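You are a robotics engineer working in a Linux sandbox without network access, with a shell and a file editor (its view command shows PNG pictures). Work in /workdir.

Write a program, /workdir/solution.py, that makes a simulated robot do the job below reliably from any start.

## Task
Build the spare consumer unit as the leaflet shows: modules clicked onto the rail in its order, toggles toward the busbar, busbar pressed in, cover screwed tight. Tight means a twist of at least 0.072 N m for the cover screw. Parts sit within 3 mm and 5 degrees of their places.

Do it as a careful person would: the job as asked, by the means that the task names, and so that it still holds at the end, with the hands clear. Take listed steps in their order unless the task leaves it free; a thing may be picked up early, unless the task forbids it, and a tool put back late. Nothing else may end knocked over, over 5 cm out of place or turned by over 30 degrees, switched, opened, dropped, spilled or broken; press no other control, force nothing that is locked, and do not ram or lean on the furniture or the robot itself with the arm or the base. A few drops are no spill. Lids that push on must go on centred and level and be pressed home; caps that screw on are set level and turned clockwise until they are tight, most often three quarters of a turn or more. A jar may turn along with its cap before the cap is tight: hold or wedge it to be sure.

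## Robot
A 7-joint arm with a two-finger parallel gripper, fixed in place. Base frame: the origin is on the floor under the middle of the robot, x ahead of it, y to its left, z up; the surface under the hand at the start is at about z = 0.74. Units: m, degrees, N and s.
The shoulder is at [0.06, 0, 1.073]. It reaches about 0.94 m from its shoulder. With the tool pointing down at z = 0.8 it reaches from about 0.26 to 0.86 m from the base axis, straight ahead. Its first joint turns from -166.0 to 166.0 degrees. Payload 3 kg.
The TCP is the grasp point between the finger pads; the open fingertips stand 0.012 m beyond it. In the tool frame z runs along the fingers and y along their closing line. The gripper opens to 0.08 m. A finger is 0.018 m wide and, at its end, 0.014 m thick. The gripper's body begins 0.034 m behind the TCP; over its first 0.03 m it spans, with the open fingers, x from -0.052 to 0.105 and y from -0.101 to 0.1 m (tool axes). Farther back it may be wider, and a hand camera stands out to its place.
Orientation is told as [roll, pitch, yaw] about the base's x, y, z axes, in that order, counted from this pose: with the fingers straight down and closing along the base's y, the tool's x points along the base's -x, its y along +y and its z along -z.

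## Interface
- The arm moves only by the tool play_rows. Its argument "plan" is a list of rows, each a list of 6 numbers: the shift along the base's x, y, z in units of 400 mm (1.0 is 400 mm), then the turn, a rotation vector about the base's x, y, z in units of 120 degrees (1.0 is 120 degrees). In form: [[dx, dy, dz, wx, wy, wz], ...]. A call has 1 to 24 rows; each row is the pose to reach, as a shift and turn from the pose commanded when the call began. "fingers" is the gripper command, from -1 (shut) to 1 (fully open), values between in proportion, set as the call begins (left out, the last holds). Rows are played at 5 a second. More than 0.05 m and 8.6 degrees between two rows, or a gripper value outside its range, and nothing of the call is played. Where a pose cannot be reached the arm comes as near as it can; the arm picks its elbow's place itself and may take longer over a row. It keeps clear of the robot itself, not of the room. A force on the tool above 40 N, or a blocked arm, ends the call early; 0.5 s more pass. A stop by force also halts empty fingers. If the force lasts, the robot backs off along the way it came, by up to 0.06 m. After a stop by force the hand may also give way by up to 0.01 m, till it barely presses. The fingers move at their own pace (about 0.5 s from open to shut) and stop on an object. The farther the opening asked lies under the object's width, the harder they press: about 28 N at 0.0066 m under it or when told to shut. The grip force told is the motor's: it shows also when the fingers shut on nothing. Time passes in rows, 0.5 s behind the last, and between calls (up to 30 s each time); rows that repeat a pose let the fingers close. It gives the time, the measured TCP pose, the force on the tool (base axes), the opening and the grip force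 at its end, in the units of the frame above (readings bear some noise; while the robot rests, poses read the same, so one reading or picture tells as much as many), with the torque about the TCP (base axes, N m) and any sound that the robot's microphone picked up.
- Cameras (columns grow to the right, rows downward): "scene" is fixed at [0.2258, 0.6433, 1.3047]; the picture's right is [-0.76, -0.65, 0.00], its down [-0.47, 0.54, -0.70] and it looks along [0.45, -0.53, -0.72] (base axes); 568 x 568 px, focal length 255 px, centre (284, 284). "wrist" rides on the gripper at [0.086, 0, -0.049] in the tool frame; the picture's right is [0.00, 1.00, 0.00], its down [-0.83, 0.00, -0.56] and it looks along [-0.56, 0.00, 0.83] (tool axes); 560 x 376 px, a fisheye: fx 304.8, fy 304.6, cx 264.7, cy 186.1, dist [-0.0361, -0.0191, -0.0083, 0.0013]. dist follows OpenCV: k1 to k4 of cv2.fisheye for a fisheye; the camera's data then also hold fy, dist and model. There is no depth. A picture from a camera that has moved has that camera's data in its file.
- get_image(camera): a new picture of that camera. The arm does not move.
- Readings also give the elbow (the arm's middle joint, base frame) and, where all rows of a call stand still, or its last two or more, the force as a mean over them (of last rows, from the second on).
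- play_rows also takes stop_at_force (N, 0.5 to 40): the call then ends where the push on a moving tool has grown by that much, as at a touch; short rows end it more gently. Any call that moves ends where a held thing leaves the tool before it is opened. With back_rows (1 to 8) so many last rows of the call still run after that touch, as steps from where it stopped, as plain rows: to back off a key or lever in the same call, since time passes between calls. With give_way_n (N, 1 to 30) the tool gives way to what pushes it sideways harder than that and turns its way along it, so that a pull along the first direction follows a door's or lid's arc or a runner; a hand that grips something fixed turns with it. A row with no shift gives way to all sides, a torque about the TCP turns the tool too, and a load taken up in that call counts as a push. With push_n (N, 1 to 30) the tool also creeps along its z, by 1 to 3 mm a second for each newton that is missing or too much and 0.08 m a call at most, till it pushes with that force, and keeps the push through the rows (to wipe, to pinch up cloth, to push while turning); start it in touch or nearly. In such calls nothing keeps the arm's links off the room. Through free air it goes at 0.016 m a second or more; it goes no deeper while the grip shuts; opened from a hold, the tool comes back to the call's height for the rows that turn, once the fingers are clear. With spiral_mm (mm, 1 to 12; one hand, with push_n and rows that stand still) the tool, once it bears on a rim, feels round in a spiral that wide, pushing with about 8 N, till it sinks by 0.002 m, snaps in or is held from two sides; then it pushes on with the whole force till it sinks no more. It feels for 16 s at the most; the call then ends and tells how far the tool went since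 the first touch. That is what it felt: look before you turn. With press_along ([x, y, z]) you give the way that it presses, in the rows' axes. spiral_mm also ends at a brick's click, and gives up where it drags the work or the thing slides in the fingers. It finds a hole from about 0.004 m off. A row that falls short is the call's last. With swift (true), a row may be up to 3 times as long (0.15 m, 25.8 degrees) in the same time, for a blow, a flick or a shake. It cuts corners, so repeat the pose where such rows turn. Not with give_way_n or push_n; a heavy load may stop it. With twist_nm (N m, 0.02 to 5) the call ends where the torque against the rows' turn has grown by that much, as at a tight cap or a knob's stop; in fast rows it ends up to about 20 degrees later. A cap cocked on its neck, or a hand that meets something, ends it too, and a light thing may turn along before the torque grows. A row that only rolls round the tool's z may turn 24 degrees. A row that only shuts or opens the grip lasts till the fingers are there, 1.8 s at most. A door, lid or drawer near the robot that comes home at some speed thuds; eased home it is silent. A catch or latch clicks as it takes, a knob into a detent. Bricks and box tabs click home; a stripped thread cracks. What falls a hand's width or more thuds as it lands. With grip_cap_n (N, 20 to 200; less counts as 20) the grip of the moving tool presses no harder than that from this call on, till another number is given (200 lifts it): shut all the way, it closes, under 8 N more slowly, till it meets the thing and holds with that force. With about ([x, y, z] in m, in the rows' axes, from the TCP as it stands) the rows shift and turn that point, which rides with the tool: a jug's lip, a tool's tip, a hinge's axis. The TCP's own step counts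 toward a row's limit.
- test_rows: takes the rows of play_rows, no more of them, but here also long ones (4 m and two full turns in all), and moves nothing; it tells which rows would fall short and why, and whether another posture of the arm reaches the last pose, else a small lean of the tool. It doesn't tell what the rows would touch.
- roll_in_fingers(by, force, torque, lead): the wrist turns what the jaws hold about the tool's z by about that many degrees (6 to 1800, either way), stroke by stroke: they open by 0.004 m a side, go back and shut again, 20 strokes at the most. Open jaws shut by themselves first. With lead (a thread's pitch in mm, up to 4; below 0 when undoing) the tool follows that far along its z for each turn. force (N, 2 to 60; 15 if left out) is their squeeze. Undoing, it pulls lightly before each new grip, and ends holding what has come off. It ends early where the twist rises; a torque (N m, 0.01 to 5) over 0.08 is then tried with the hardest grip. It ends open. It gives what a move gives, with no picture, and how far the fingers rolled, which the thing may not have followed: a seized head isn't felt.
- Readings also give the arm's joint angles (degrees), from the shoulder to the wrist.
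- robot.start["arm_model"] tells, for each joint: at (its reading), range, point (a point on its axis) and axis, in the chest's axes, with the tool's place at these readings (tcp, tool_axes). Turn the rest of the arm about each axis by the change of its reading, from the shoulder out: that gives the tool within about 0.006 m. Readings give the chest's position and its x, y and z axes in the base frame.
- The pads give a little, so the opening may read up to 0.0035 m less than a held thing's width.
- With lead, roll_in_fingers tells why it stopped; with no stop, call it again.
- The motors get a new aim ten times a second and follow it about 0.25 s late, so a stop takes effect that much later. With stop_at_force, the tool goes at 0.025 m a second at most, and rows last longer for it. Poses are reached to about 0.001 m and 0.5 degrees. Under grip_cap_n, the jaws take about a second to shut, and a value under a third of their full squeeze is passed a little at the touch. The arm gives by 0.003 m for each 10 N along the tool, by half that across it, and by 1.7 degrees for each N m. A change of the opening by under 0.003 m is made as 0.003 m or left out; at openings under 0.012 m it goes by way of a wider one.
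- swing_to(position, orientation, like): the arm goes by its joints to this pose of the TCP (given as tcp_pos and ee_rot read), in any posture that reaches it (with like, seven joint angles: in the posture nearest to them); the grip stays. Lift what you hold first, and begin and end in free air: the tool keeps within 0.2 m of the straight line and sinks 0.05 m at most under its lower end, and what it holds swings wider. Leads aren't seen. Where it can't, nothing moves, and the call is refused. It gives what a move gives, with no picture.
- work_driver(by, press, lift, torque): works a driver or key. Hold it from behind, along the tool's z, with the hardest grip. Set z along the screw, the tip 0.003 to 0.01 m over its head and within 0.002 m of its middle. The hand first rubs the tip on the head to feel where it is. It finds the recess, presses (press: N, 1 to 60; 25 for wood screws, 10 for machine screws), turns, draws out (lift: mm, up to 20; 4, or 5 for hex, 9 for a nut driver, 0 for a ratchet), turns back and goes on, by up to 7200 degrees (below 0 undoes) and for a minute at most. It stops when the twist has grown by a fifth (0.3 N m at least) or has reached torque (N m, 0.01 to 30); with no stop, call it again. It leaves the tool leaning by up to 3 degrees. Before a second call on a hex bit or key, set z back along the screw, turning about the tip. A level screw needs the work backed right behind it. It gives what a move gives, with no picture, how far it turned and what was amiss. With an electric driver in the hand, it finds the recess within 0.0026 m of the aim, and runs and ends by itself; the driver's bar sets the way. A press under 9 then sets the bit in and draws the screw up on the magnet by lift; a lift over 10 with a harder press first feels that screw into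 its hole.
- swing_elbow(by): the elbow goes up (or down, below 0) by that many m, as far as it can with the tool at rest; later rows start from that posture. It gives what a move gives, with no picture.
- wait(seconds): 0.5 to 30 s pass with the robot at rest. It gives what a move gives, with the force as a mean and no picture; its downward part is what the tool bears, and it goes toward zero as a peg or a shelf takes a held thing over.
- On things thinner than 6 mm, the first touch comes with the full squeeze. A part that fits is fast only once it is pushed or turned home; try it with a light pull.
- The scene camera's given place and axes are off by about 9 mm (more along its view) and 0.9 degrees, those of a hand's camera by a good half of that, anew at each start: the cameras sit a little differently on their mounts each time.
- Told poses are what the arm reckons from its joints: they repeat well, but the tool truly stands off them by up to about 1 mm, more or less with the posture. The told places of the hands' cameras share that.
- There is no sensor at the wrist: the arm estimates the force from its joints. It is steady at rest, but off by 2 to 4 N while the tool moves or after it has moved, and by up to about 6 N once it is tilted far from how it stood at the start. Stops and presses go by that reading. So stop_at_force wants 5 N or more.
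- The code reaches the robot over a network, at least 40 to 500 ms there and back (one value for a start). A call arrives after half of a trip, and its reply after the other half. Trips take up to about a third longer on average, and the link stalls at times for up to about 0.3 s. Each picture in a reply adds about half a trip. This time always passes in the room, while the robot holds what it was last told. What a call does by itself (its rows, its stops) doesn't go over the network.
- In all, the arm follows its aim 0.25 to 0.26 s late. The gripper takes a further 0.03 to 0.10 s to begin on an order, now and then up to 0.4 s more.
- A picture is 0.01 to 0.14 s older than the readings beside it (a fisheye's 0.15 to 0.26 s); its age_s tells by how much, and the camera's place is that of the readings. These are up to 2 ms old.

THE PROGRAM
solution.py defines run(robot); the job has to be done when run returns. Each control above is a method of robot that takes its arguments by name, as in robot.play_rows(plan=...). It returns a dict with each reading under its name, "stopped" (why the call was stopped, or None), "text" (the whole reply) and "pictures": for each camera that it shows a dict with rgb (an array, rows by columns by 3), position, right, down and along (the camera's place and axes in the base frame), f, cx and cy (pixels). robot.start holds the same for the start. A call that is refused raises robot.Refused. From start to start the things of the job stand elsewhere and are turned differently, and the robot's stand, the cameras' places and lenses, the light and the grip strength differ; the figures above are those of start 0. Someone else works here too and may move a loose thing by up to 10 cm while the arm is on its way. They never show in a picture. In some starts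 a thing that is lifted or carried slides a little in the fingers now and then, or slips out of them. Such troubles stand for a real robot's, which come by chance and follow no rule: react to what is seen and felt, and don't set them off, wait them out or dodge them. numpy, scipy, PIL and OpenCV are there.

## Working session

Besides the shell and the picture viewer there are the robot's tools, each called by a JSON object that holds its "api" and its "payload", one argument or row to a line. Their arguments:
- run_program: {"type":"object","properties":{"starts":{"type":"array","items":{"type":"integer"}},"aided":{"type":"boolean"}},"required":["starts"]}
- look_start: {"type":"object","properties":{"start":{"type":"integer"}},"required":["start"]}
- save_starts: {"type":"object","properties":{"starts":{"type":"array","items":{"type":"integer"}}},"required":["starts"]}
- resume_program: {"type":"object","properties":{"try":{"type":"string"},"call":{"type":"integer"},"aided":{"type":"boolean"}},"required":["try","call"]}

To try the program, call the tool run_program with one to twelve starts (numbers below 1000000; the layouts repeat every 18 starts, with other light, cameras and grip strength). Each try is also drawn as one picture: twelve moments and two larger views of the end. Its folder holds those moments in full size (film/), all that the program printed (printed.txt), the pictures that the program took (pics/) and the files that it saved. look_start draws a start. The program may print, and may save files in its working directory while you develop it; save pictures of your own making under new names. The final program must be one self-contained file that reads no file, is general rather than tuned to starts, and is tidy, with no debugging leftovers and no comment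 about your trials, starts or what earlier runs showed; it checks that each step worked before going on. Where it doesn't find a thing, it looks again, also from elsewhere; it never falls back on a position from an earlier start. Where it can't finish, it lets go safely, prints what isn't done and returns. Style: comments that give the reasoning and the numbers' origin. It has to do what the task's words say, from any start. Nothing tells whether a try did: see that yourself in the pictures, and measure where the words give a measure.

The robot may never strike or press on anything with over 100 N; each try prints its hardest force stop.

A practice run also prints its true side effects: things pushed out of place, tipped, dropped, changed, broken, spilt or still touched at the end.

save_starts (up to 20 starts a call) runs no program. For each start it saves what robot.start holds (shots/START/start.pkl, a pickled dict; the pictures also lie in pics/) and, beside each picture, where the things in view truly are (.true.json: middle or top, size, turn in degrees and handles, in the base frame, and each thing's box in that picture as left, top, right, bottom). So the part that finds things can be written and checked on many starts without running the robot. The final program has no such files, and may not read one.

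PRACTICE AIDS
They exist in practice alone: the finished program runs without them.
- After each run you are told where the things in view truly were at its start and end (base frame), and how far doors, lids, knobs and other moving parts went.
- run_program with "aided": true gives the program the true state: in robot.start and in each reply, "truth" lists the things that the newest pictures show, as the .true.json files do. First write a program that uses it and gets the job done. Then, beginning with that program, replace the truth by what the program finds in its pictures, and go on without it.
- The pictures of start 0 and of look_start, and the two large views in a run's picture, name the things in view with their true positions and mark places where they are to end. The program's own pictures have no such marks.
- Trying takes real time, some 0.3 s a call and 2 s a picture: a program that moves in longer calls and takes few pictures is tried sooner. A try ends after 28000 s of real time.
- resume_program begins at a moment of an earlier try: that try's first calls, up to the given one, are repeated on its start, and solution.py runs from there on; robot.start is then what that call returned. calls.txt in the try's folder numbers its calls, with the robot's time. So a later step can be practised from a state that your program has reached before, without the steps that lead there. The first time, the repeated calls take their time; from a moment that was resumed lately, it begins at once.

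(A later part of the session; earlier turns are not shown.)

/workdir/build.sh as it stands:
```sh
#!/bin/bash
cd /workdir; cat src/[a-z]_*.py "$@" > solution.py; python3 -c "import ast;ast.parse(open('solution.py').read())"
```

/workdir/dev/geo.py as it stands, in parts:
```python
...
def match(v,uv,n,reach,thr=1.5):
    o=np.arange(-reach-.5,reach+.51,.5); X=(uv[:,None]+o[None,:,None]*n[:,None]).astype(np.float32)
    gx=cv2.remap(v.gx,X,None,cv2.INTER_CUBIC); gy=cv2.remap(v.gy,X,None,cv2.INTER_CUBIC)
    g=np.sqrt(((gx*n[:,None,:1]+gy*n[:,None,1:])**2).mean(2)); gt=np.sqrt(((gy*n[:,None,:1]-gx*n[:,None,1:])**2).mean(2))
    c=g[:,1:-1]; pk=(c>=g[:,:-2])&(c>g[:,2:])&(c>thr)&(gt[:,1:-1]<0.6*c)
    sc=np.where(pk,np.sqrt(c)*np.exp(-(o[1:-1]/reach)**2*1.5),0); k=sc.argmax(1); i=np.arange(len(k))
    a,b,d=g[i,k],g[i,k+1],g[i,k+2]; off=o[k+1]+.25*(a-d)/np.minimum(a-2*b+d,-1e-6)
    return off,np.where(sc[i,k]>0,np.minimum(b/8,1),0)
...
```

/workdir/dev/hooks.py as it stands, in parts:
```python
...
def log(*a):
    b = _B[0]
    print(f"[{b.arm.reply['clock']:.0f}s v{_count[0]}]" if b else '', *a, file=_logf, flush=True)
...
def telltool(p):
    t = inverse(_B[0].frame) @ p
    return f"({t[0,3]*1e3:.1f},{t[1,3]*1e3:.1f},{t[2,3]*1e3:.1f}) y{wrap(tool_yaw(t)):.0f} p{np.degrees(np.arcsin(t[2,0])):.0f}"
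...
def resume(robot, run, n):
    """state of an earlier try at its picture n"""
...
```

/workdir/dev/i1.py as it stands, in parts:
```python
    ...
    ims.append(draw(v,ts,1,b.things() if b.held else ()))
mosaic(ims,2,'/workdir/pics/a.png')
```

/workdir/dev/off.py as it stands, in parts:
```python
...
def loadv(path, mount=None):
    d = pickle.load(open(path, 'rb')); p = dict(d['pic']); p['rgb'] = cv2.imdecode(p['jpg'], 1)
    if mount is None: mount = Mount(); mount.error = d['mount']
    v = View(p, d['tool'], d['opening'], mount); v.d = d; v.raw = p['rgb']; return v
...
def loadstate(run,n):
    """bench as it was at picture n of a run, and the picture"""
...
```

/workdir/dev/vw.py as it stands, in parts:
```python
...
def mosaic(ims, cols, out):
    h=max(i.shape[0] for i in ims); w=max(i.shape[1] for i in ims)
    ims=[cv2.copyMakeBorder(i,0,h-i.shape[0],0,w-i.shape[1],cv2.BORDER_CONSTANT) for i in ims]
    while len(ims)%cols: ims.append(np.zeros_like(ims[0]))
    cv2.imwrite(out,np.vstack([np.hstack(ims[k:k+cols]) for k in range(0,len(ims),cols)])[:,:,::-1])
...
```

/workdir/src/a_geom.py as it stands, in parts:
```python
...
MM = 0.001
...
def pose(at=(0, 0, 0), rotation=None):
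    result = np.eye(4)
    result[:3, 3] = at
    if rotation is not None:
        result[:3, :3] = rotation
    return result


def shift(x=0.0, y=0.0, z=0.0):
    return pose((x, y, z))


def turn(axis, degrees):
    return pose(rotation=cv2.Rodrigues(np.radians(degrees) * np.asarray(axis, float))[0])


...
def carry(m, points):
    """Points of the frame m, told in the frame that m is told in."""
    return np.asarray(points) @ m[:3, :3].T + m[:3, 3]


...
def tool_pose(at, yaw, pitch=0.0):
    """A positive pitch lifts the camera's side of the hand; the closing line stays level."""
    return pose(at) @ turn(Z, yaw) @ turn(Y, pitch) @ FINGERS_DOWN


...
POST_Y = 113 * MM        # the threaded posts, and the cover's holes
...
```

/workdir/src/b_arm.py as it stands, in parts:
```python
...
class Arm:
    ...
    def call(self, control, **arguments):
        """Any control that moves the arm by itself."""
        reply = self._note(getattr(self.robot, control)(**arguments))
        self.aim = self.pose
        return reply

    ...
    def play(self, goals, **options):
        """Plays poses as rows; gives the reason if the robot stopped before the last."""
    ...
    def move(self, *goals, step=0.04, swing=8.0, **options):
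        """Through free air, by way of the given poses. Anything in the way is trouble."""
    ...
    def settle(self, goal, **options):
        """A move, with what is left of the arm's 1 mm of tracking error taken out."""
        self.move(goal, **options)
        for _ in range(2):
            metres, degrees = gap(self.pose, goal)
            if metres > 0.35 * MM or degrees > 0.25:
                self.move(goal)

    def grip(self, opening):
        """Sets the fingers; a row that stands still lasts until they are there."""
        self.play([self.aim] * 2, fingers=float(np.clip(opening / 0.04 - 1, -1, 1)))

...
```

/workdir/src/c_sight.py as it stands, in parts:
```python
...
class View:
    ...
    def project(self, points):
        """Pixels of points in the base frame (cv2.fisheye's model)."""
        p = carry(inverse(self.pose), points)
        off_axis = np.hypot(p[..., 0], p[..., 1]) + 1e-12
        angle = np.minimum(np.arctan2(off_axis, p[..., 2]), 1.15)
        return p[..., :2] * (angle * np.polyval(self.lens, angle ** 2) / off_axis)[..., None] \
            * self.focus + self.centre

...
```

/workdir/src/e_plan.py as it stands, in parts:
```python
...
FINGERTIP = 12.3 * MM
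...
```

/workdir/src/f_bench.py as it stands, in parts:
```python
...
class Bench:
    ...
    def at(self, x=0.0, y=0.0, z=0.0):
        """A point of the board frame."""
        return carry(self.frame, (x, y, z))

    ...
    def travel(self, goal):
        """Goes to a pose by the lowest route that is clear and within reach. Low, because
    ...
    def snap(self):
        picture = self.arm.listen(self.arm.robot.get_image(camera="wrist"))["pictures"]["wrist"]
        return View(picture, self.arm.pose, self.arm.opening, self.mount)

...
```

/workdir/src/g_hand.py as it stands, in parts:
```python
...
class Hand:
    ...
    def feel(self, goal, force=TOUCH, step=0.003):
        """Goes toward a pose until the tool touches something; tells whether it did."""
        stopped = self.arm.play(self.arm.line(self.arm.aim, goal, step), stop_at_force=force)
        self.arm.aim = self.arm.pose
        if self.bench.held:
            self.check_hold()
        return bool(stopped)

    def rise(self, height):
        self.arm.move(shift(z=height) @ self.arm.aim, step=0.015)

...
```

{"api": "run_program", "payload": {
  "starts": [9,0,2,5,6,3]
}}

```text
start 9: the program ran to its end; ended at 197 s after 108 calls; force stops 0; side effects: none; picture: runs/013_start9/film.png
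truly, at the start (base frame, m): front cover middle [0.634, 0.368, 0.778], turned -45.0 degrees; main switch middle [0.297, 0.783, 0.77], turned 60.0 degrees; safety switch middle [0.2, 0.808, 0.79], turned -45.0 degrees; forty amp breaker middle [0.133, 0.692, 0.79], turned -45.0 degrees; thirty-two amp breaker middle [0.299, 0.709, 0.79], turned -45.0 degrees; sixteen amp breaker middle [0.069, 0.755, 0.79], turned -45.0 degrees; sixteen amp breaker middle [0.204, 0.621, 0.79], turned -45.0 degrees; six amp breaker middle [0.168, 0.656, 0.79], turned -45.0 degrees; six amp breaker middle [0.158, 0.851, 0.79], turned -45.0 degrees; blank module middle [0.101, 0.723, 0.786], turned -45.0 degrees; busbar middle [0.304, 0.416, 0.756], turned -40.0 degrees; cover screw middle [0.335, 0.496, 0.756], turned 176.0 degrees; cross screwdriver middle [0.55, 0.274, 0.767], turned -45.0 degrees; consumer unit board middle [0.388, 0.529, 0.754], turned -45.0 degrees; consumer unit base middle [0.423, 0.564, 0.787], turned -45.0 degrees
truly, at the end (base frame, m): front cover middle [0.423, 0.564, 0.814], turned 135.0 degrees; main switch middle [0.297, 0.783, 0.77], turned 63.0 degrees; safety switch middle [0.2, 0.808, 0.79], turned -45.0 degrees; forty amp breaker middle [0.133, 0.692, 0.79], turned -45.0 degrees; thirty-two amp breaker middle [0.299, 0.709, 0.79], turned -45.0 degrees; sixteen amp breaker middle [0.069, 0.755, 0.79], turned -45.0 degrees; sixteen amp breaker middle [0.204, 0.621, 0.79], turned -45.0 degrees; six amp breaker middle [0.168, 0.656, 0.79], turned -45.0 degrees; six amp breaker middle [0.158, 0.851, 0.79], turned -45.0 degrees; blank module middle [0.101, 0.723, 0.786], turned -45.0 degrees; busbar middle [0.304, 0.416, 0.756], turned -40.0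 degrees; cover screw middle [0.335, 0.495, 0.755], turned -130.0 degrees; cover screw middle [0.467, 0.279, 0.763], turned -45.0 degrees; cross screwdriver middle [0.55, 0.274, 0.767], turned -45.0 degrees; consumer unit board middle [0.388, 0.529, 0.754], turned -45.0 degrees; consumer unit base middle [0.423, 0.564, 0.787], turned -45.0 degrees
truly, parts that move: bench leaf turns from 0 (shut) to 90 (open) degrees: -0 at the start, -0 to -0 on the way, -0 at the end
/workdir/runs/013_start9

start 0: the program ran to its end; ended at 175 s after 91 calls; force stops 0; side effects: none; picture: runs/013_start0/film.png
truly, at the start (base frame, m): front cover middle [0.608, -0.038, 0.778], turned -90.0 degrees; main switch middle [0.613, 0.51, 0.79], turned -90.0 degrees; safety switch middle [0.639, 0.589, 0.77], turned 49.0 degrees; forty amp breaker middle [0.483, 0.545, 0.79], turned -90.0 degrees; thirty-two amp breaker middle [0.613, 0.44, 0.79], turned -90.0 degrees; sixteen amp breaker middle [0.483, 0.635, 0.79], turned -90.0 degrees; sixteen amp breaker middle [0.483, 0.445, 0.79], turned -90.0 degrees; six amp breaker middle [0.483, 0.495, 0.79], turned -90.0 degrees; six amp breaker middle [0.613, 0.64, 0.79], turned -90.0 degrees; blank module middle [0.483, 0.59, 0.786], turned -90.0 degrees; busbar middle [0.449, 0.183, 0.756], turned -6.0 degrees; cover screw middle [0.495, 0.212, 0.756], turned -102.0 degrees; cover screw middle [0.446, -0.074, 0.756], turned 173.0 degrees; cross screwdriver middle [0.483, -0.045, 0.767], turned -90.0 degrees; consumer unit board middle [0.548, 0.25, 0.754], turned -90.0 degrees; consumer unit base middle [0.598, 0.25, 0.787], turned -90.0 degrees
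truly, at the end (base frame, m): front cover middle [0.608, -0.038, 0.778], turned -90.0 degrees; main switch middle [0.613, 0.51, 0.79], turned -90.0 degrees; safety switch middle [0.639, 0.589, 0.77], turned 49.0 degrees; forty amp breaker middle [0.483, 0.545, 0.79], turned -90.0 degrees; thirty-two amp breaker middle [0.613, 0.44, 0.79], turned -90.0 degrees; sixteen amp breaker middle [0.483, 0.635, 0.79], turned -90.0 degrees; sixteen amp breaker middle [0.483, 0.445, 0.79], turned -90.0 degrees; six amp breaker middle [0.483, 0.495, 0.79], turned -90.0 degrees; six amp breaker middle [0.613, 0.64, 0.79], turned -90.0 degrees; blank module middle [0.483, 0.59, 0.786], turned -90.0 degrees; busbar middle [0.449, 0.183, 0.756], turned -6.0 degrees; cover screw middle [0.495, 0.212, 0.756], turned -102.0 degrees; cover screw middle [0.446, -0.074, 0.756], turned 173.0 degrees; cross screwdriver middle [0.483, -0.045, 0.767], turned -90.0 degrees; consumer unit board middle [0.548, 0.25, 0.754], turned -90.0 degrees; consumer unit base middle [0.598, 0.25, 0.787], turned -90.0 degrees
/workdir/runs/013_start0

start 2: the program ran to its end; ended at 134 s after 73 calls; force stops 0; side effects: none; picture: runs/013_start2/film.png
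truly, at the start (base frame, m): front cover middle [0.563, 0.297, 0.778], turned -45.0 degrees; main switch middle [0.179, 0.688, 0.79], turned -45.0 degrees; safety switch middle [0.129, 0.738, 0.79], turned -45.0 degrees; forty amp breaker middle [0.062, 0.621, 0.79], turned -45.0 degrees; thirty-two amp breaker middle [0.228, 0.639, 0.79], turned -45.0 degrees; sixteen amp breaker middle [-0.001, 0.684, 0.79], turned -45.0 degrees; sixteen amp breaker middle [0.133, 0.55, 0.79], turned -45.0 degrees; six amp breaker middle [0.098, 0.585, 0.79], turned -45.0 degrees; six amp breaker middle [0.087, 0.78, 0.79], turned -45.0 degrees; blank module middle [0.03, 0.653, 0.786], turned -45.0 degrees; busbar middle [0.013, 0.546, 0.753], turned -45.0 degrees; consumer unit board middle [0.317, 0.458, 0.754], turned -45.0 degrees
truly, at the end (base frame, m): front cover middle [0.563, 0.297, 0.778], turned -45.0 degrees; main switch middle [0.179, 0.688, 0.79], turned -45.0 degrees; safety switch middle [0.129, 0.738, 0.79], turned -45.0 degrees; forty amp breaker middle [0.062, 0.621, 0.79], turned -45.0 degrees; thirty-two amp breaker middle [0.228, 0.639, 0.79], turned -45.0 degrees; sixteen amp breaker middle [-0.001, 0.684, 0.79], turned -45.0 degrees; sixteen amp breaker middle [0.133, 0.55, 0.79], turned -45.0 degrees; six amp breaker middle [0.098, 0.585, 0.79], turned -45.0 degrees; six amp breaker middle [0.087, 0.78, 0.79], turned -45.0 degrees; blank module middle [0.03, 0.653, 0.786], turned -45.0 degrees; busbar middle [0.013, 0.546, 0.753], turned -45.0 degrees; cover screw middle [0.448, 0.164, 0.755], turned -158.0 degrees; cross screwdriver middle [0.479, 0.204, 0.767], turned -45.0 degrees; consumer unit board middle [0.317, 0.458, 0.754], turned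 -45.0 degrees; consumer unit base middle [0.352, 0.494, 0.787], turned -45.0 degrees; consumer unit leaflet middle [0.528, 0.643, 0.873], turned -47.0 degrees
truly, parts that move: bench leaf turns from 0 (shut) to 90 (open) degrees: -0 at the start, -0 to -0 on the way, -0 at the end
/workdir/runs/013_start2

start 5: the program ran to its end; ended at 139 s after 91 calls; force stops 0; side effects: none; picture: runs/013_start5/film.png
truly, at the start (base frame, m): front cover middle [0.608, -0.088, 0.778], turned -90.0 degrees; main switch middle [0.584, 0.465, 0.77], turned -59.0 degrees; safety switch middle [0.613, 0.53, 0.79], turned -90.0 degrees; forty amp breaker middle [0.483, 0.495, 0.79], turned -90.0 degrees; thirty-two amp breaker middle [0.613, 0.39, 0.79], turned -90.0 degrees; sixteen amp breaker middle [0.483, 0.585, 0.79], turned -90.0 degrees; sixteen amp breaker middle [0.483, 0.395, 0.79], turned -90.0 degrees; six amp breaker middle [0.483, 0.445, 0.79], turned -90.0 degrees; six amp breaker middle [0.613, 0.59, 0.79], turned -90.0 degrees; blank module middle [0.42, 0.544, 0.761], turned 99.0 degrees; busbar middle [0.424, 0.13, 0.756], turned 121.0 degrees; cover screw middle [0.458, 0.345, 0.756], turned 9.0 degrees; cover screw middle [0.396, -0.078, 0.749], turned -161.0 degrees; cross screwdriver middle [0.483, -0.095, 0.767], turned -90.0 degrees
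truly, at the end (base frame, m): front cover middle [0.608, -0.088, 0.778], turned -90.0 degrees; main switch middle [0.584, 0.465, 0.77], turned -59.0 degrees; safety switch middle [0.613, 0.53, 0.79], turned -90.0 degrees; forty amp breaker middle [0.483, 0.495, 0.79], turned -90.0 degrees; thirty-two amp breaker middle [0.613, 0.39, 0.79], turned -90.0 degrees; sixteen amp breaker middle [0.483, 0.585, 0.79], turned -90.0 degrees; sixteen amp breaker middle [0.483, 0.395, 0.79], turned -90.0 degrees; six amp breaker middle [0.483, 0.445, 0.79], turned -90.0 degrees; six amp breaker middle [0.613, 0.59, 0.79], turned -90.0 degrees; blank module middle [0.42, 0.544, 0.761], turned 99.0 degrees; busbar middle [0.424, 0.13, 0.756], turned 121.0 degrees; cover screw middle [0.458, 0.345, 0.756], turned 9.0 degrees; cover screw middle [0.396, -0.078, 0.749], turned -161.0 degrees; cross screwdriver middle [0.483, -0.095, 0.767], turned -90.0 degrees; consumer unit board middle [0.548, 0.2, 0.754], turned -90.0 degrees; consumer unit base middle [0.598, 0.2, 0.787], turned -90.0 degrees
/workdir/runs/013_start5

start 6: the program ran to its end; ended at 131 s after 77 calls; force stops 0; side effects: none; picture: runs/013_start6/film.png
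truly, at the start (base frame, m): front cover middle [0.374, -0.561, 0.778], turned -54.0 degrees; main switch middle [0.759, -0.108, 0.79], turned -135.0 degrees; safety switch middle [0.808, -0.058, 0.79], turned -135.0 degrees; forty amp breaker middle [0.692, 0.009, 0.79], turned -135.0 degrees; thirty-two amp breaker middle [0.709, -0.157, 0.79], turned -135.0 degrees; sixteen amp breaker middle [0.755, 0.072, 0.79], turned -135.0 degrees; sixteen amp breaker middle [0.621, -0.062, 0.79], turned -135.0 degrees; six amp breaker middle [0.656, -0.027, 0.79], turned -135.0 degrees; six amp breaker middle [0.851, -0.016, 0.79], turned -135.0 degrees; blank module middle [0.723, 0.041, 0.786], turned -135.0 degrees; busbar middle [0.543, -0.138, 0.756], turned 66.0 degrees; cover screw middle [0.501, -0.493, 0.749], turned -29.0 degrees
truly, at the end (base frame, m): front cover middle [0.374, -0.561, 0.778], turned -54.0 degrees; main switch middle [0.759, -0.108, 0.79], turned -135.0 degrees; safety switch middle [0.808, -0.058, 0.79], turned -135.0 degrees; thirty-two amp breaker middle [0.709, -0.157, 0.79], turned -135.0 degrees; sixteen amp breaker middle [0.621, -0.062, 0.79], turned -135.0 degrees; six amp breaker middle [0.656, -0.027, 0.79], turned -135.0 degrees; six amp breaker middle [0.851, -0.016, 0.79], turned -135.0 degrees; busbar middle [0.543, -0.138, 0.756], turned 66.0 degrees; cover screw middle [0.501, -0.493, 0.749], turned -29.0 degrees; cover screw middle [0.235, -0.355, 0.755], turned 174.0 degrees; cross screwdriver middle [0.275, -0.409, 0.767], turned -135.0 degrees; consumer unit board middle [0.529, -0.246, 0.754], turned -135.0 degrees; consumer unit base middle [0.564, -0.281, 0.787], turned -135.0 degrees; consumer unit leaflet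 middle [0.733, -0.451, 0.873], turned -135.0 degrees
/workdir/runs/013_start6

start 3: the program ran to its end; ended at 125 s after 73 calls; force stops 0; side effects: none; picture: runs/013_start3/film.png
truly, at the start (base frame, m): front cover middle [0.674, -0.136, 0.778], turned 167.0 degrees; main switch middle [0.687, 0.458, 0.77], turned -6.0 degrees; safety switch middle [0.613, 0.53, 0.79], turned -90.0 degrees; forty amp breaker middle [0.483, 0.495, 0.79], turned -90.0 degrees; thirty-two amp breaker middle [0.613, 0.39, 0.79], turned -90.0 degrees; sixteen amp breaker middle [0.483, 0.585, 0.79], turned -90.0 degrees; sixteen amp breaker middle [0.483, 0.395, 0.79], turned -90.0 degrees; six amp breaker middle [0.483, 0.445, 0.79], turned -90.0 degrees; six amp breaker middle [0.613, 0.59, 0.79], turned -90.0 degrees; blank module middle [0.407, 0.516, 0.761], turned 144.0 degrees; busbar middle [0.435, 0.29, 0.756], turned 66.0 degrees; cover screw middle [0.483, 0.143, 0.756], turned 19.0 degrees; cover screw middle [0.435, -0.127, 0.756], turned 139.0 degrees; cross screwdriver middle [0.483, -0.095, 0.767], turned -90.0 degrees
truly, at the end (base frame, m): front cover middle [0.674, -0.136, 0.778], turned 167.0 degrees; main switch middle [0.687, 0.458, 0.77], turned -6.0 degrees; safety switch middle [0.613, 0.53, 0.79], turned -90.0 degrees; forty amp breaker middle [0.483, 0.495, 0.79], turned -90.0 degrees; thirty-two amp breaker middle [0.613, 0.39, 0.79], turned -90.0 degrees; sixteen amp breaker middle [0.483, 0.585, 0.79], turned -90.0 degrees; sixteen amp breaker middle [0.483, 0.395, 0.79], turned -90.0 degrees; six amp breaker middle [0.483, 0.445, 0.79], turned -90.0 degrees; six amp breaker middle [0.613, 0.59, 0.79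], turned -90.0 degrees; blank module middle [0.407, 0.516, 0.761], turned 144.0 degrees; busbar middle [0.435, 0.29, 0.756], turned 66.0 degrees; cover screw middle [0.483, 0.143, 0.756], turned 19.0 degrees; cover screw middle [0.435, -0.127, 0.756], turned 139.0 degrees; cross screwdriver middle [0.483, -0.095, 0.767], turned -90.0 degrees; consumer unit board middle [0.548, 0.2, 0.754], turned -90.0 degrees; consumer unit base middle [0.598, 0.2, 0.787], turned -90.0 degrees
/workdir/runs/013_start3
```

```bash
cd /workdir; for k in 9 0 2 5 6 3; do echo "== $k"; grep -E "speck|TROUBLE|test|posture|MOUNT" runs/013_start$k/log.txt | cut -c1-200 | awk '!/speck \[/ || n++%2==0' | head -9; done; cat dev/vw.py
cat > dev/s1.py <<'E'
from off import *
import re
ims=[]
for run in sys.argv[1:]:
    for l in open(f'/workdir/runs/{run}/log.txt'):
        m=re.match(r'\[\d+s v(\d+)\] speck (\[.*\])',l)
        if m:
            b,v=loadstate(run,int(m[1])); p=b.at(*np.array(eval(m[2]))*MM); u=v.project(p[None])[0].astype(int)
            c=cv2.getRectSubPix(v.raw,(80,80),tuple(map(float,u))); c=cv2.resize(c,None,fx=2,fy=2,interpolation=cv2.INTER_CUBIC)[::-1,::-1].copy()
            cv2.putText(c,f"{run[9:]}:{m[1]}",(2,12),0,.45,(255,0,255),1); ims.append(c)
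while len(ims)%10: ims.append(0*ims[0])
cv2.imwrite('/workdir/pics/a.png',np.vstack([np.hstack(ims[i:i+10]) for i in range(0,len(ims),10)])[...,::-1])
E
./o s1.py 013_start{0,2,5,6,3,9}
```

```text
== 9
[86s v19] specks [[-108.0, 11.0, 4.0], [-169.0, -232.0, 20.0], [159.0, 111.0, -8.0], [-144.0, 414.0, 4.0], [39.0, 251.0, 4.0], [-109.0, 207.0, 4.0], [39.0, 282.0, 4.0], [50.0, 296.0, 4.0]]
[172s v24] MOUNTED cover
[177s v25] speck [-170.0, -233.0, 18.0]
[187s v27] speck [-170.0, -187.0, 18.0]
== 0
[88s v19] specks [[-103.0, -33.0, 4.0], [-147.0, -325.0, 4.0], [-120.0, 207.0, 4.0], [-232.0, 350.0, -8.0], [0.0, 416.0, 4.0], [-145.0, 417.0, 4.0], [-138.0, 207.0, 4.0], [-103.0, 207.0, 4.0]]
[122s v20] speck [-103.0, -33.0, 4.0]
[134s v22] speck [-147.0, -325.0, 4.0]
[145s v24] speck [-120.0, 207.0, 4.0]
[153s v26] speck [-232.0, 350.0, -8.0]
[164s v28] speck [0.0, 416.0, 4.0]
== 2
[83s v19] specks [[-165.0, -307.0, 4.0], [105.0, -78.0, -8.0]]
[117s v20] speck [-165.0, -307.0, 4.0]
[127s v22] speck [105.0, -78.0, -8.0]
== 5
[68s v19] specks [[-147.0, 144.0, 4.0], [-202.0, -280.0, -8.0], [-132.0, 146.0, 4.0], [159.0, 240.0, -8.0], [-16.0, -402.0, 4.0]]
[101s v20] speck [-147.0, 144.0, 4.0]
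[109s v22] speck [-202.0, -280.0, -8.0]
[117s v24] speck [-132.0, 146.0, 4.0]
[124s v26] speck [159.0, 240.0, -8.0]
[131s v28] speck [-16.0, -402.0, 4.0]
== 6
[83s v21] specks [[110.0, -193.0, -8.0], [-182.0, -288.0, 4.0]]
[115s v22] speck [110.0, -193.0, -8.0]
[122s v24] speck [-182.0, -288.0, 4.0]
== 3
[73s v19] specks [[-120.0, -60.0, 4.0], [-159.0, -331.0, 4.0]]
[106s v20] speck [-120.0, -60.0, 4.0]
[117s v22] speck [-159.0, -331.0, 4.0]
import pickle, sys, cv2, numpy as np
def load(p): return pickle.load(open(p,'rb'))
def mosaic(ims, cols, out):
    h=max(i.shape[0] for i in ims); w=max(i.shape[1] for i in ims)
    ims=[cv2.copyMakeBorder(i,0,h-i.shape[0],0,w-i.shape[1],cv2.BORDER_CONSTANT) for i in ims]
    while len(ims)%cols: ims.append(np.zeros_like(ims[0]))
    cv2.imwrite(out,np.vstack([np.hstack(ims[k:k+cols]) for k in range(0,len(ims),cols)])[:,:,::-1])
if __name__=='__main__':
    d,out,s,cols=sys.argv[1:5]
    ims=[]
    for n in sys.argv[5:]:
        im=load(f'{d}/{n}.pkl')['pic']['rgb'][::-1,::-1]
        ims.append(cv2.resize(im,None,fx=float(s),fy=float(s),interpolation=cv2.INTER_CUBIC))
    mosaic(ims,int(cols),out)
```

View /workdir/pics/a.png

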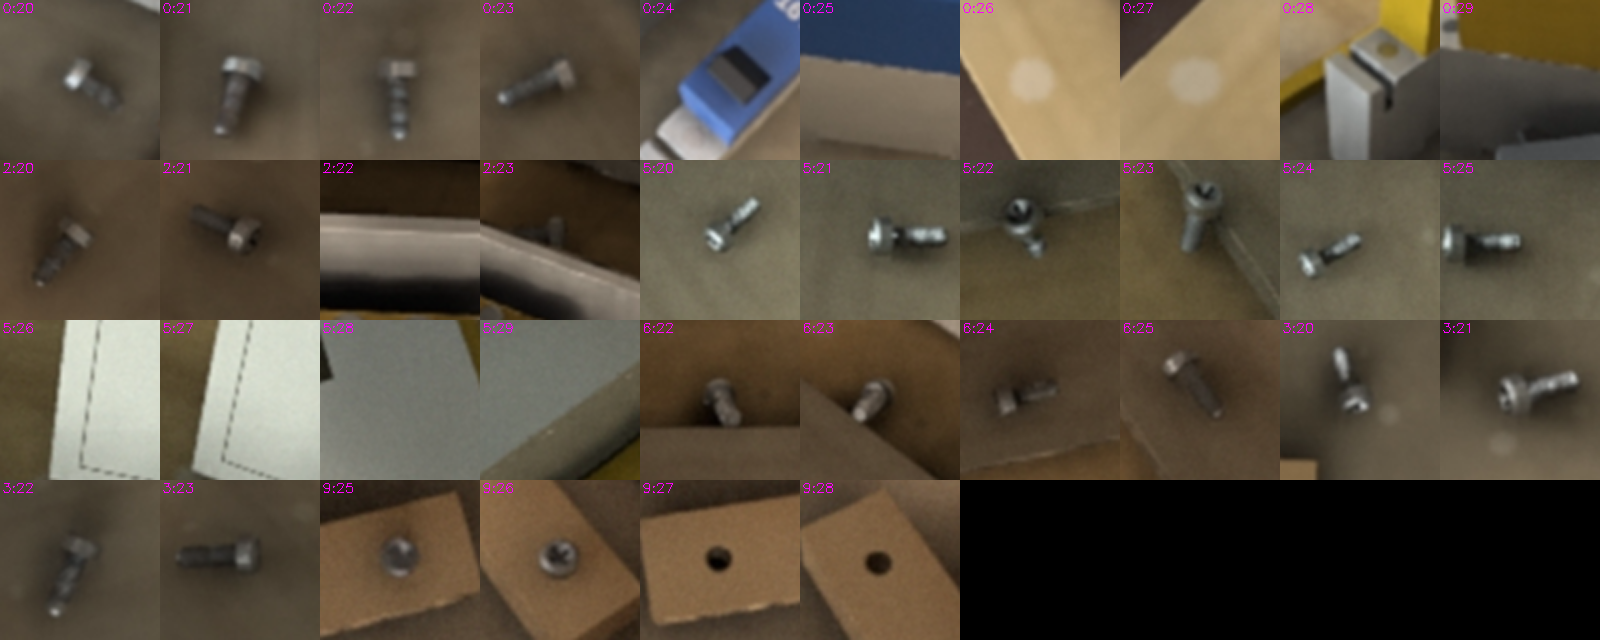

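```bash
cd /workdir; tail -2 runs/013_start9/calls.txt; ls runs/013_start9/v0*.pkl | tail -1
cat > dev/t8.py <<'E'


def run(robot):
    arm, b, hand = resume(robot, '013_start9', 29)
    def st(tag): log(tag, telltool(arm.pose), 'F', arm.force, 'T', arm.reply['ft_torque'], 'w', arm.opening, arm.reply['finger_force'])
    head = b.at(-0.1698, -0.233, 0.0157)
    tool = tool_pose(head + (FINGERTIP + 0.0004) * Z, b.heading)
    arm.grip(0.02)
    b.travel(shift(z=0.04) @ tool); b.snap()
    hand.feel(shift(z=-0.004) @ tool); st('touch block')
    tool[2, 3] = arm.pose[2, 3] + 0.0005
    arm.settle(tool); st('at'); b.snap()
    arm.grip(0); st('grip'); b.snap()
    hand.rise(0.04); st('up'); b.snap()
    goal = tool_pose(b.at(0, POST_Y, 0.072) + (FINGERTIP + 0.0006) * Z, b.heading + 90)
    b.travel(shift(z=0.03) @ goal); st('over'); b.snap()
    arm.settle(shift(z=0.016) @ goal); st('near'); b.snap()
    hand.feel(goal, step=0.002); st('touch'); b.snap()
    for k in range(3):
        r = arm.call('roll_in_fingers', by=360, lead=0.8, torque=0.1); st('rolled'); b.snap()
E
./build.sh dev/hooks.py dev/t8.py
```

```text
107 196.6 s play_rows
108 196.9 s get_image
runs/013_start9/v029.pkl
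```

{"api": "resume_program", "payload": {
  "try": "013_start9",
  "call": 108
}}

```text
start 9: the program ran to its end; ended at 298 s after 26 calls; force stops 0; side effects: none; picture: runs/014_start9/film.png
truly, at the start (base frame, m): front cover middle [0.634, 0.368, 0.778], turned -45.0 degrees; main switch middle [0.297, 0.783, 0.77], turned 60.0 degrees; safety switch middle [0.2, 0.808, 0.79], turned -45.0 degrees; forty amp breaker middle [0.133, 0.692, 0.79], turned -45.0 degrees; thirty-two amp breaker middle [0.299, 0.709, 0.79], turned -45.0 degrees; sixteen amp breaker middle [0.069, 0.755, 0.79], turned -45.0 degrees; sixteen amp breaker middle [0.204, 0.621, 0.79], turned -45.0 degrees; six amp breaker middle [0.168, 0.656, 0.79], turned -45.0 degrees; six amp breaker middle [0.158, 0.851, 0.79], turned -45.0 degrees; blank module middle [0.101, 0.723, 0.786], turned -45.0 degrees; busbar middle [0.304, 0.416, 0.756], turned -40.0 degrees; cover screw middle [0.335, 0.496, 0.756], turned 176.0 degrees; cross screwdriver middle [0.55, 0.274, 0.767], turned -45.0 degrees; consumer unit board middle [0.388, 0.529, 0.754], turned -45.0 degrees; consumer unit base middle [0.423, 0.564, 0.787], turned -45.0 degrees
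truly, at the end (base frame, m): front cover middle [0.423, 0.563, 0.814], turned 135.0 degrees; main switch middle [0.297, 0.783, 0.77], turned 63.0 degrees; safety switch middle [0.2, 0.808, 0.79], turned -45.0 degrees; thirty-two amp breaker middle [0.299, 0.709, 0.79], turned -45.0 degrees; sixteen amp breaker middle [0.069, 0.755, 0.79], turned -45.0 degrees; sixteen amp breaker middle [0.204, 0.621, 0.79], turned -45.0 degrees; six amp breaker middle [0.168, 0.656, 0.79], turned -45.0 degrees; six amp breaker middle [0.158, 0.851, 0.79], turned -45.0 degrees; busbar middle [0.304, 0.416, 0.756], turned -40.0 degrees; cover screw middle [0.342, 0.643, 0.822], turned 48.0 degrees; consumer unit base middle [0.423, 0.564, 0.787], turned -45.0 degrees; consumer unit board middle [0.388, 0.529, 0.754], turned -45.0 degrees; consumer unit leaflet middle [0.641, 0.649, 0.873], turned -45.0 degrees; cross screwdriver middle [0.55, 0.274, 0.767], turned -45.0 degrees
```

```bash
cd /workdir; cut -c1-420 runs/014_start9/log.txt; cat > dev/s2.py <<'E'
from off import *
# crops round the TCP: run n...
run=sys.argv[1]; ims=[]
for n in sys.argv[2:]:
    v=loadv(f'/workdir/runs/{run}/v{int(n):03d}.pkl'); u=v.project(carry(v.tool,[(0,0,.014)]))[0]
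    c=cv2.getRectSubPix(v.raw,(160,130),tuple(map(float,u))); c=cv2.resize(c,None,fx=2.4,fy=2.4,interpolation=cv2.INTER_CUBIC)[::-1,::-1].copy()
    cv2.putText(c,n,(2,12),0,.45,(255,0,255),1); ims.append(c)
mosaic(ims,4,'/workdir/pics/a.png')
E
./o s2.py 014_start9 2 3 4 6 7 8 9 10
```

```text
[206s v1]   feel True (-169.6,-233.6,27.4) y0 p0 F [-0.8  0.1  1.9]
[206s v1] touch block (-169.6,-233.6,27.4) y0 p0 F [-0.8  0.1  1.9] T [0.02, -0.06, 0.07] w 0.0197 0.2
[210s v1] at (-170.4,-233.0,28.4) y-0 p0 F [-0.4 -0.2 -0.2] T [0.12, -0.19, 0.17] w 0.0197 0.1
[212s v2] grip (-169.6,-233.6,28.2) y-0 p0 F [-0.39  0.33  0.07] T [0.05, -0.24, 0.17] w 0.0075 37.1
[214s v3] up (-169.9,-233.6,67.9) y-0 p0 F [1.  1.7 0. ] T [-0.05, 0.12, 0.13] w 0.0078 36.8
[220s v4] over (0.2,113.5,115.0) y90 p-0 F [0.7 0.8 0.5] T [0.02, -0.06, 0.27] w 0.0078 37.6
[222s v5] near (0.2,112.9,101.2) y90 p-0 F [-0.6  1.8  0.8] T [-0.14, -0.09, 0.0] w 0.0078 36.7
[225s v6]   feel True (-0.3,112.9,90.1) y90 p-0 F [0.3 1.3 3. ]
[225s v6] touch (-0.3,112.9,90.1) y90 p-0 F [0.3 1.3 3. ] T [0.0, -0.06, 0.03] w 0.0075 36.6
[244s v7]     ! fingers rolled: 360.0 / strokes: 3 F [-1.3   1.31  0.21] w 0.0157 q [75.2, 43.7, -10.8, 89.0, 10.3, 48.3, 105.4]
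[244s v7] rolled (-0.4,113.3,89.2) y-90 p0 F [-1.3   1.31  0.21] T [0.15, -0.29, 0.06] w 0.0157 0.1
[271s v8]     ! fingers rolled: 360.0 / strokes: 3 F [-0.68  1.29  0.23] w 0.0148 q [71.8, 43.4, -6.7, 89.0, 6.9, 48.1, 107.7]
[271s v8] rolled (-0.4,114.3,88.7) y-90 p0 F [-0.68  1.29  0.23] T [0.0, -0.18, -0.02] w 0.0148 0.1
[298s v9]     ! fingers rolled: 360.0 / strokes: 3 F [0.42 0.35 1.39] w 0.0151 q [69.9, 43.4, -4.6, 89.0, 5.4, 48.0, 108.6]
[298s v9] rolled (-0.4,113.1,87.8) y-91 p1 F [0.42 0.35 1.39] T [0.03, -0.07, -0.07] w 0.0151 0.1
```

View /workdir/pics/a.png

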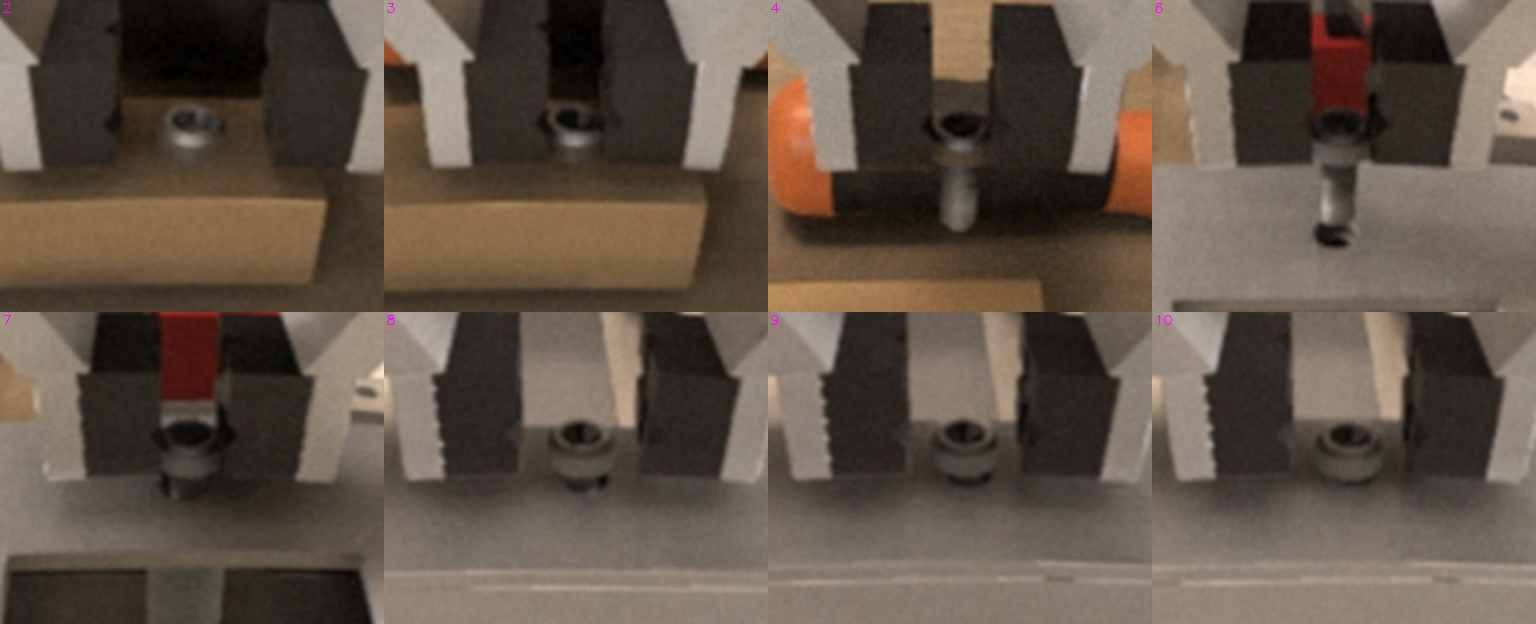

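```bash
cd /workdir; grep -n roll runs/014_start9/calls.txt; tail -8 runs/014_start9/calls.txt
cat > dev/t8.py <<'E'


def run(robot):
    arm, b, hand = resume(robot, '013_start9', 29)
    def st(tag): log(tag, telltool(arm.pose), 'F', arm.force, 'T', arm.reply['ft_torque'], 'w', arm.opening, arm.reply['finger_force'])
    arm.grip(0.014); hand.rise(0.02)
    def tool(a): return pose(b.at(0, POST_Y, 0.072 + FINGERTIP + 0.0005)) @ turn(Z, b.heading + a) @ shift(y=0.0055) @ tool_pose((0, 0, 0), 90)
    arm.move(shift(z=0.02) @ tool(30)); arm.settle(tool(30), step=0.005); st('ready'); b.snap()
    for k in range(56):
        arm.play([tool(30)] + [tool(a) for a in (22, 14, 6, -2, -10, -18, -24, -30, -30, -30)], fingers=-1, grip_cap_n=20 if k < 50 else 200); st(f'turned {k}')
        if k % 8 == 7: b.snap()
        arm.play([tool(-30)] + [tool(a) for a in (-22, -14, -6, 2, 10, 18, 24, 30)], fingers=0.013 / 0.04 - 1)
        if k % 8 == 7: st('back')
    log(arm.reply['text'])
E
./build.sh dev/hooks.py dev/t8.py
```

```text
129:129 243.9 s roll_in_fingers
131:131 270.9 s roll_in_fingers
133:133 297.6 s roll_in_fingers
127 224.9 s play_rows
128 225.3 s get_image
129 243.9 s roll_in_fingers
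130 244.3 s get_image
131 270.9 s roll_in_fingers
132 271.3 s get_image
133 297.6 s roll_in_fingers
134 297.9 s get_image
```

{"api": "resume_program", "payload": {
  "try": "014_start9",
  "call": 127
}}

```text
start 9: the program ran to its end; ended at 585 s after 126 calls; force stops 0; side effects: none; picture: runs/015_start9/film.png
truly, at the start (base frame, m): front cover middle [0.634, 0.368, 0.778], turned -45.0 degrees; main switch middle [0.297, 0.783, 0.77], turned 60.0 degrees; safety switch middle [0.2, 0.808, 0.79], turned -45.0 degrees; forty amp breaker middle [0.133, 0.692, 0.79], turned -45.0 degrees; thirty-two amp breaker middle [0.299, 0.709, 0.79], turned -45.0 degrees; sixteen amp breaker middle [0.069, 0.755, 0.79], turned -45.0 degrees; sixteen amp breaker middle [0.204, 0.621, 0.79], turned -45.0 degrees; six amp breaker middle [0.168, 0.656, 0.79], turned -45.0 degrees; six amp breaker middle [0.158, 0.851, 0.79], turned -45.0 degrees; blank module middle [0.101, 0.723, 0.786], turned -45.0 degrees; busbar middle [0.304, 0.416, 0.756], turned -40.0 degrees; cover screw middle [0.335, 0.496, 0.756], turned 176.0 degrees; cross screwdriver middle [0.55, 0.274, 0.767], turned -45.0 degrees; consumer unit board middle [0.388, 0.529, 0.754], turned -45.0 degrees; consumer unit base middle [0.423, 0.564, 0.787], turned -45.0 degrees
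truly, at the end (base frame, m): front cover middle [0.423, 0.563, 0.814], turned 135.0 degrees; main switch middle [0.297, 0.783, 0.77], turned 63.0 degrees; safety switch middle [0.201, 0.808, 0.79], turned -45.0 degrees; forty amp breaker middle [0.133, 0.692, 0.79], turned -45.0 degrees; thirty-two amp breaker middle [0.3, 0.709, 0.79], turned -45.0 degrees; sixteen amp breaker middle [0.07, 0.756, 0.79], turned -45.0 degrees; sixteen amp breaker middle [0.204, 0.621, 0.79], turned -45.0 degrees; six amp breaker middle [0.169, 0.656, 0.79], turned -45.0 degrees; six amp breaker middle [0.158, 0.851, 0.79], turned -45.0 degrees; blank module middle [0.102, 0.724, 0.786], turned -45.0 degrees; busbar middle [0.304, 0.416, 0.756], turned -40.0 degrees; cover screw middle [0.343, 0.643, 0.819], turned 23.0 degrees; consumer unit base middle [0.423, 0.564, 0.787], turned -45.0 degrees; consumer unit board middle [0.388, 0.529, 0.754], turned -45.0 degrees; consumer unit leaflet middle [0.641, 0.649, 0.873], turned -45.0 degrees; cross screwdriver middle [0.55, 0.274, 0.767], turned -45.0 degrees
```

```bash
cd /workdir; cut -c1-150 runs/015_start9/log.txt | sed -E 's/ +/ /g' | awk '!/turned/ || $4%3==0 || $4>30' | head -70; ./o s2.py 015_start9 1 2 3 4 5 6 7 8
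```

```text
[235s v0] ready (-2.7,117.9,84.3) y120 p0 F [-1.1 -0.1 0.1] T [-0.05, -0.15, 0.24] w 0.0136 0.2
[239s v1] turned 0 (2.7,118.0,84.7) y60 p-0 F [-2.98 -1.31 3.26] T [0.19, 0.04, -0.06] w 0.0081 26.9
[257s v1] turned 3 (2.2,117.6,85.0) y60 p-0 F [-0.68 -1. 1.35] T [-0.04, -0.03, 0.08] w 0.0081 23.4
[276s v1] turned 6 (2.4,117.7,84.9) y60 p-0 F [-2.52 -1.21 0.6 ] T [-0.17, -0.08, 0.14] w 0.0081 21.4
[285s v2] back (-3.1,117.7,84.9) y120 p-0 F [0.4 1.2 1.4] T [-0.04, 0.12, 0.05] w 0.013 0.0
[296s v2] turned 9 (2.3,117.5,85.9) y60 p-0 F [-1.34 -1.54 1.5 ] T [0.25, -0.14, 0.11] w 0.0081 23.8
[314s v2] turned 12 (2.3,117.5,84.9) y60 p-0 F [-2.22 -1.83 1.23] T [-0.21, -0.18, 0.03] w 0.0078 23.2
[333s v2] turned 15 (2.3,117.7,84.9) y60 p-0 F [-2.17 -0.89 0.44] T [-0.08, -0.15, 0.12] w 0.0078 22.7
[336s v3] back (-2.5,118.0,85.0) y120 p-0 F [0.9 0.8 1.1] T [0.06, -0.03, -0.06] w 0.0128 0.0
[352s v3] turned 18 (2.2,117.5,84.8) y60 p-0 F [-3.67 -1.96 0.74] T [-0.1, -0.27, -0.02] w 0.0081 24.3
[370s v3] turned 21 (2.6,118.0,84.5) y60 p0 F [-0.46 0.26 0.8 ] T [-0.07, 0.08, 0.1] w 0.0081 24.1
[386s v4] back (-2.8,117.4,85.2) y120 p-0 F [0.8 2.1 0.2] T [-0.09, 0.0, 0.08] w 0.013 0.0
[389s v4] turned 24 (2.5,117.6,84.8) y60 p-0 F [-3.46 -1.57 1.75] T [-0.07, -0.36, 0.14] w 0.0081 21.1
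[408s v4] turned 27 (2.5,117.7,84.9) y60 p0 F [-2.06 0. 0.72] T [-0.28, -0.13, 0.11] w 0.0081 23.7
[426s v4] turned 30 (2.5,117.5,85.1) y60 p-0 F [-1.96 -2.79 1.79] T [0.01, -0.02, 0.1] w 0.0081 24.0
[432s v4] turned 31 (2.3,117.3,85.2) y60 p-0 F [-2.42 -2.06 1.9 ] T [0.05, -0.19, 0.08] w 0.0081 23.8
[435s v5] back (-3.0,118.1,84.8) y120 p0 F [0.9 1.4 0.9] T [0.02, 0.09, 0.05] w 0.013 0.1
[439s v5] turned 32 (2.8,118.0,84.8) y60 p-0 F [-4.03 2.44 1.74] T [0.11, -0.28, -0.1] w 0.0081 22.4
[445s v5] turned 33 (2.3,117.3,84.9) y60 p-0 F [-1.89 -1.08 0.28] T [-0.11, -0.08, 0.08] w 0.0081 22.6
[451s v5] turned 34 (2.6,117.6,84.5) y60 p0 F [-1.99 -2.61 0.38] T [-0.05, 0.08, 0.18] w 0.0078 24.4
[457s v5] turned 35 (2.7,117.7,85.0) y60 p-0 F [-1.62 -0.17 1.03] T [-0.02, -0.26, 0.05] w 0.0078 18.6
[463s v5] turned 36 (2.5,117.6,85.0) y60 p-0 F [-2.02 -1.34 1.23] T [-0.06, -0.05, -0.12] w 0.0075 28.1
[469s v5] turned 37 (2.3,117.5,85.2) y60 p-0 F [-2.8 -1.32 0.72] T [-0.08, -0.06, 0.08] w 0.0075 20.9
[475s v5] turned 38 (2.6,117.5,85.4) y60 p-0 F [-1.88 -0.88 1.28] T [0.06, 0.0, -0.09] w 0.0075 23.8
[482s v5] turned 39 (2.4,117.4,85.2) y60 p-0 F [-3.66 -1.01 2.34] T [-0.03, -0.01, 0.26] w 0.0075 23.5
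[485s v6] back (-3.1,117.1,85.1) y120 p-0 F [-1. 0.8 1.2] T [0.04, -0.03, 0.18] w 0.0125 0.1
[488s v6] turned 40 (2.7,117.8,85.3) y60 p-0 F [-1.23 -0.12 1.34] T [-0.04, 0.02, 0.17] w 0.0075 25.1
[494s v6] turned 41 (2.6,117.3,85.3) y60 p0 F [0.1 0.76 1.07] T [-0.1, 0.05, -0.07] w 0.0075 28.0
[501s v6] turned 42 (3.0,118.0,85.2) y60 p-0 F [-2.44 -0.59 1.43] T [0.08, -0.23, -0.1] w 0.0075 20.7
[507s v6] turned 43 (2.5,117.6,85.1) y60 p0 F [-1.51 -0.91 3.18] T [-0.02, 0.01, -0.04] w 0.0075 24.1
[513s v6] turned 44 (2.6,117.8,85.2) y60 p-0 F [-3.23 -2.65 -0.37] T [0.17, -0.13, 0.14] w 0.0075 24.2
[519s v6] turned 45 (2.5,117.6,85.2) y60 p-0 F [-2.71 -0.39 -0.11] T [-0.05, -0.14, 0.0] w 0.0075 23.8
[525s v6] turned 46 (2.5,117.6,85.2) y60 p-0 F [-1.87 0.14 2.07] T [-0.18, -0.23, 0.15] w 0.0075 24.1
[531s v6] turned 47 (2.2,117.3,85.3) y60 p-0 F [-3.82 -0.62 0.43] T [-0.16, -0.23, 0.03] w 0.0078 18.4
[535s v7] back (-3.1,118.0,85.7) y120 p0 F [0. 0.3 0.6] T [0.19, 0.05, 0.07] w 0.0128 0.0
[538s v7] turned 48 (2.5,117.3,85.5) y60 p0 F [-2.48 -1.97 0.8 ] T [-0.1, 0.0, 0.11] w 0.0078 17.7
[544s v7] turned 49 (2.6,117.5,85.2) y60 p-0 F [-1.85 -0.97 1.03] T [-0.04, 0.09, 0.06] w 0.0075 22.9
[551s v7] turned 50 (2.4,117.4,85.3) y60 p-0 F [-2.27 -0.37 0.56] T [-0.07, -0.17, -0.01] w 0.0075 36.6
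[557s v7] turned 51 (2.3,117.6,85.1) y60 p-0 F [-3.87 -1.66 1.54] T [0.11, -0.26, 0.18] w 0.0075 37.1
[563s v7] turned 52 (2.4,117.4,84.9) y60 p0 F [-3.53 0.16 1.66] T [-0.29, -0.17, 0.02] w 0.0075 37.4
[569s v7] turned 53 (2.5,117.9,85.1) y60 p-0 F [-3.45 -0.71 1.5 ] T [0.03, -0.35, 0.12] w 0.0075 37.3
[575s v7] turned 54 (2.2,117.6,85.2) y60 p-0 F [-1.86 0.13 1.35] T [-0.14, 0.04, 0.0] w 0.0075 37.4
[581s v7] turned 55 (2.7,118.0,85.3) y60 p0 F [-2.78 -1.2 1.39] T [-0.11, -0.25, 0.15] w 0.0075 36.7
[585s v8] back (-2.7,117.5,85.1) y120 p-0 F [0.7 1.1 0.9] T [-0.01, -0.1, 0.09] w 0.0133 0.1
[585s v8] clock: 584.9
tcp_pos: [0.3382, 0.6453, 0.8388]
ee_rot: [-0.2, -0.1, 165.0]
force: [0.7, 1.1, 0.9]
ft_torque: [-0.01, -0.1, 0.09]
gripper_width: 0.0133
finger_force: 0.1
joint angles: [51.8, 45.0, 18.0, 89.2, -16.9, 48.3, -88.9]
elbow: [0.2129, 0.2351, 1.241]
joints allow a turn about the tool's z of: [240.0, -130.0]
chest position: [0.0, 0.0001, 1.0729]
chest axes: [[1.0, 0.0, 0.0], [0.0, 1.0, 0.0], [0.0, 0.0, 1.0]]
```

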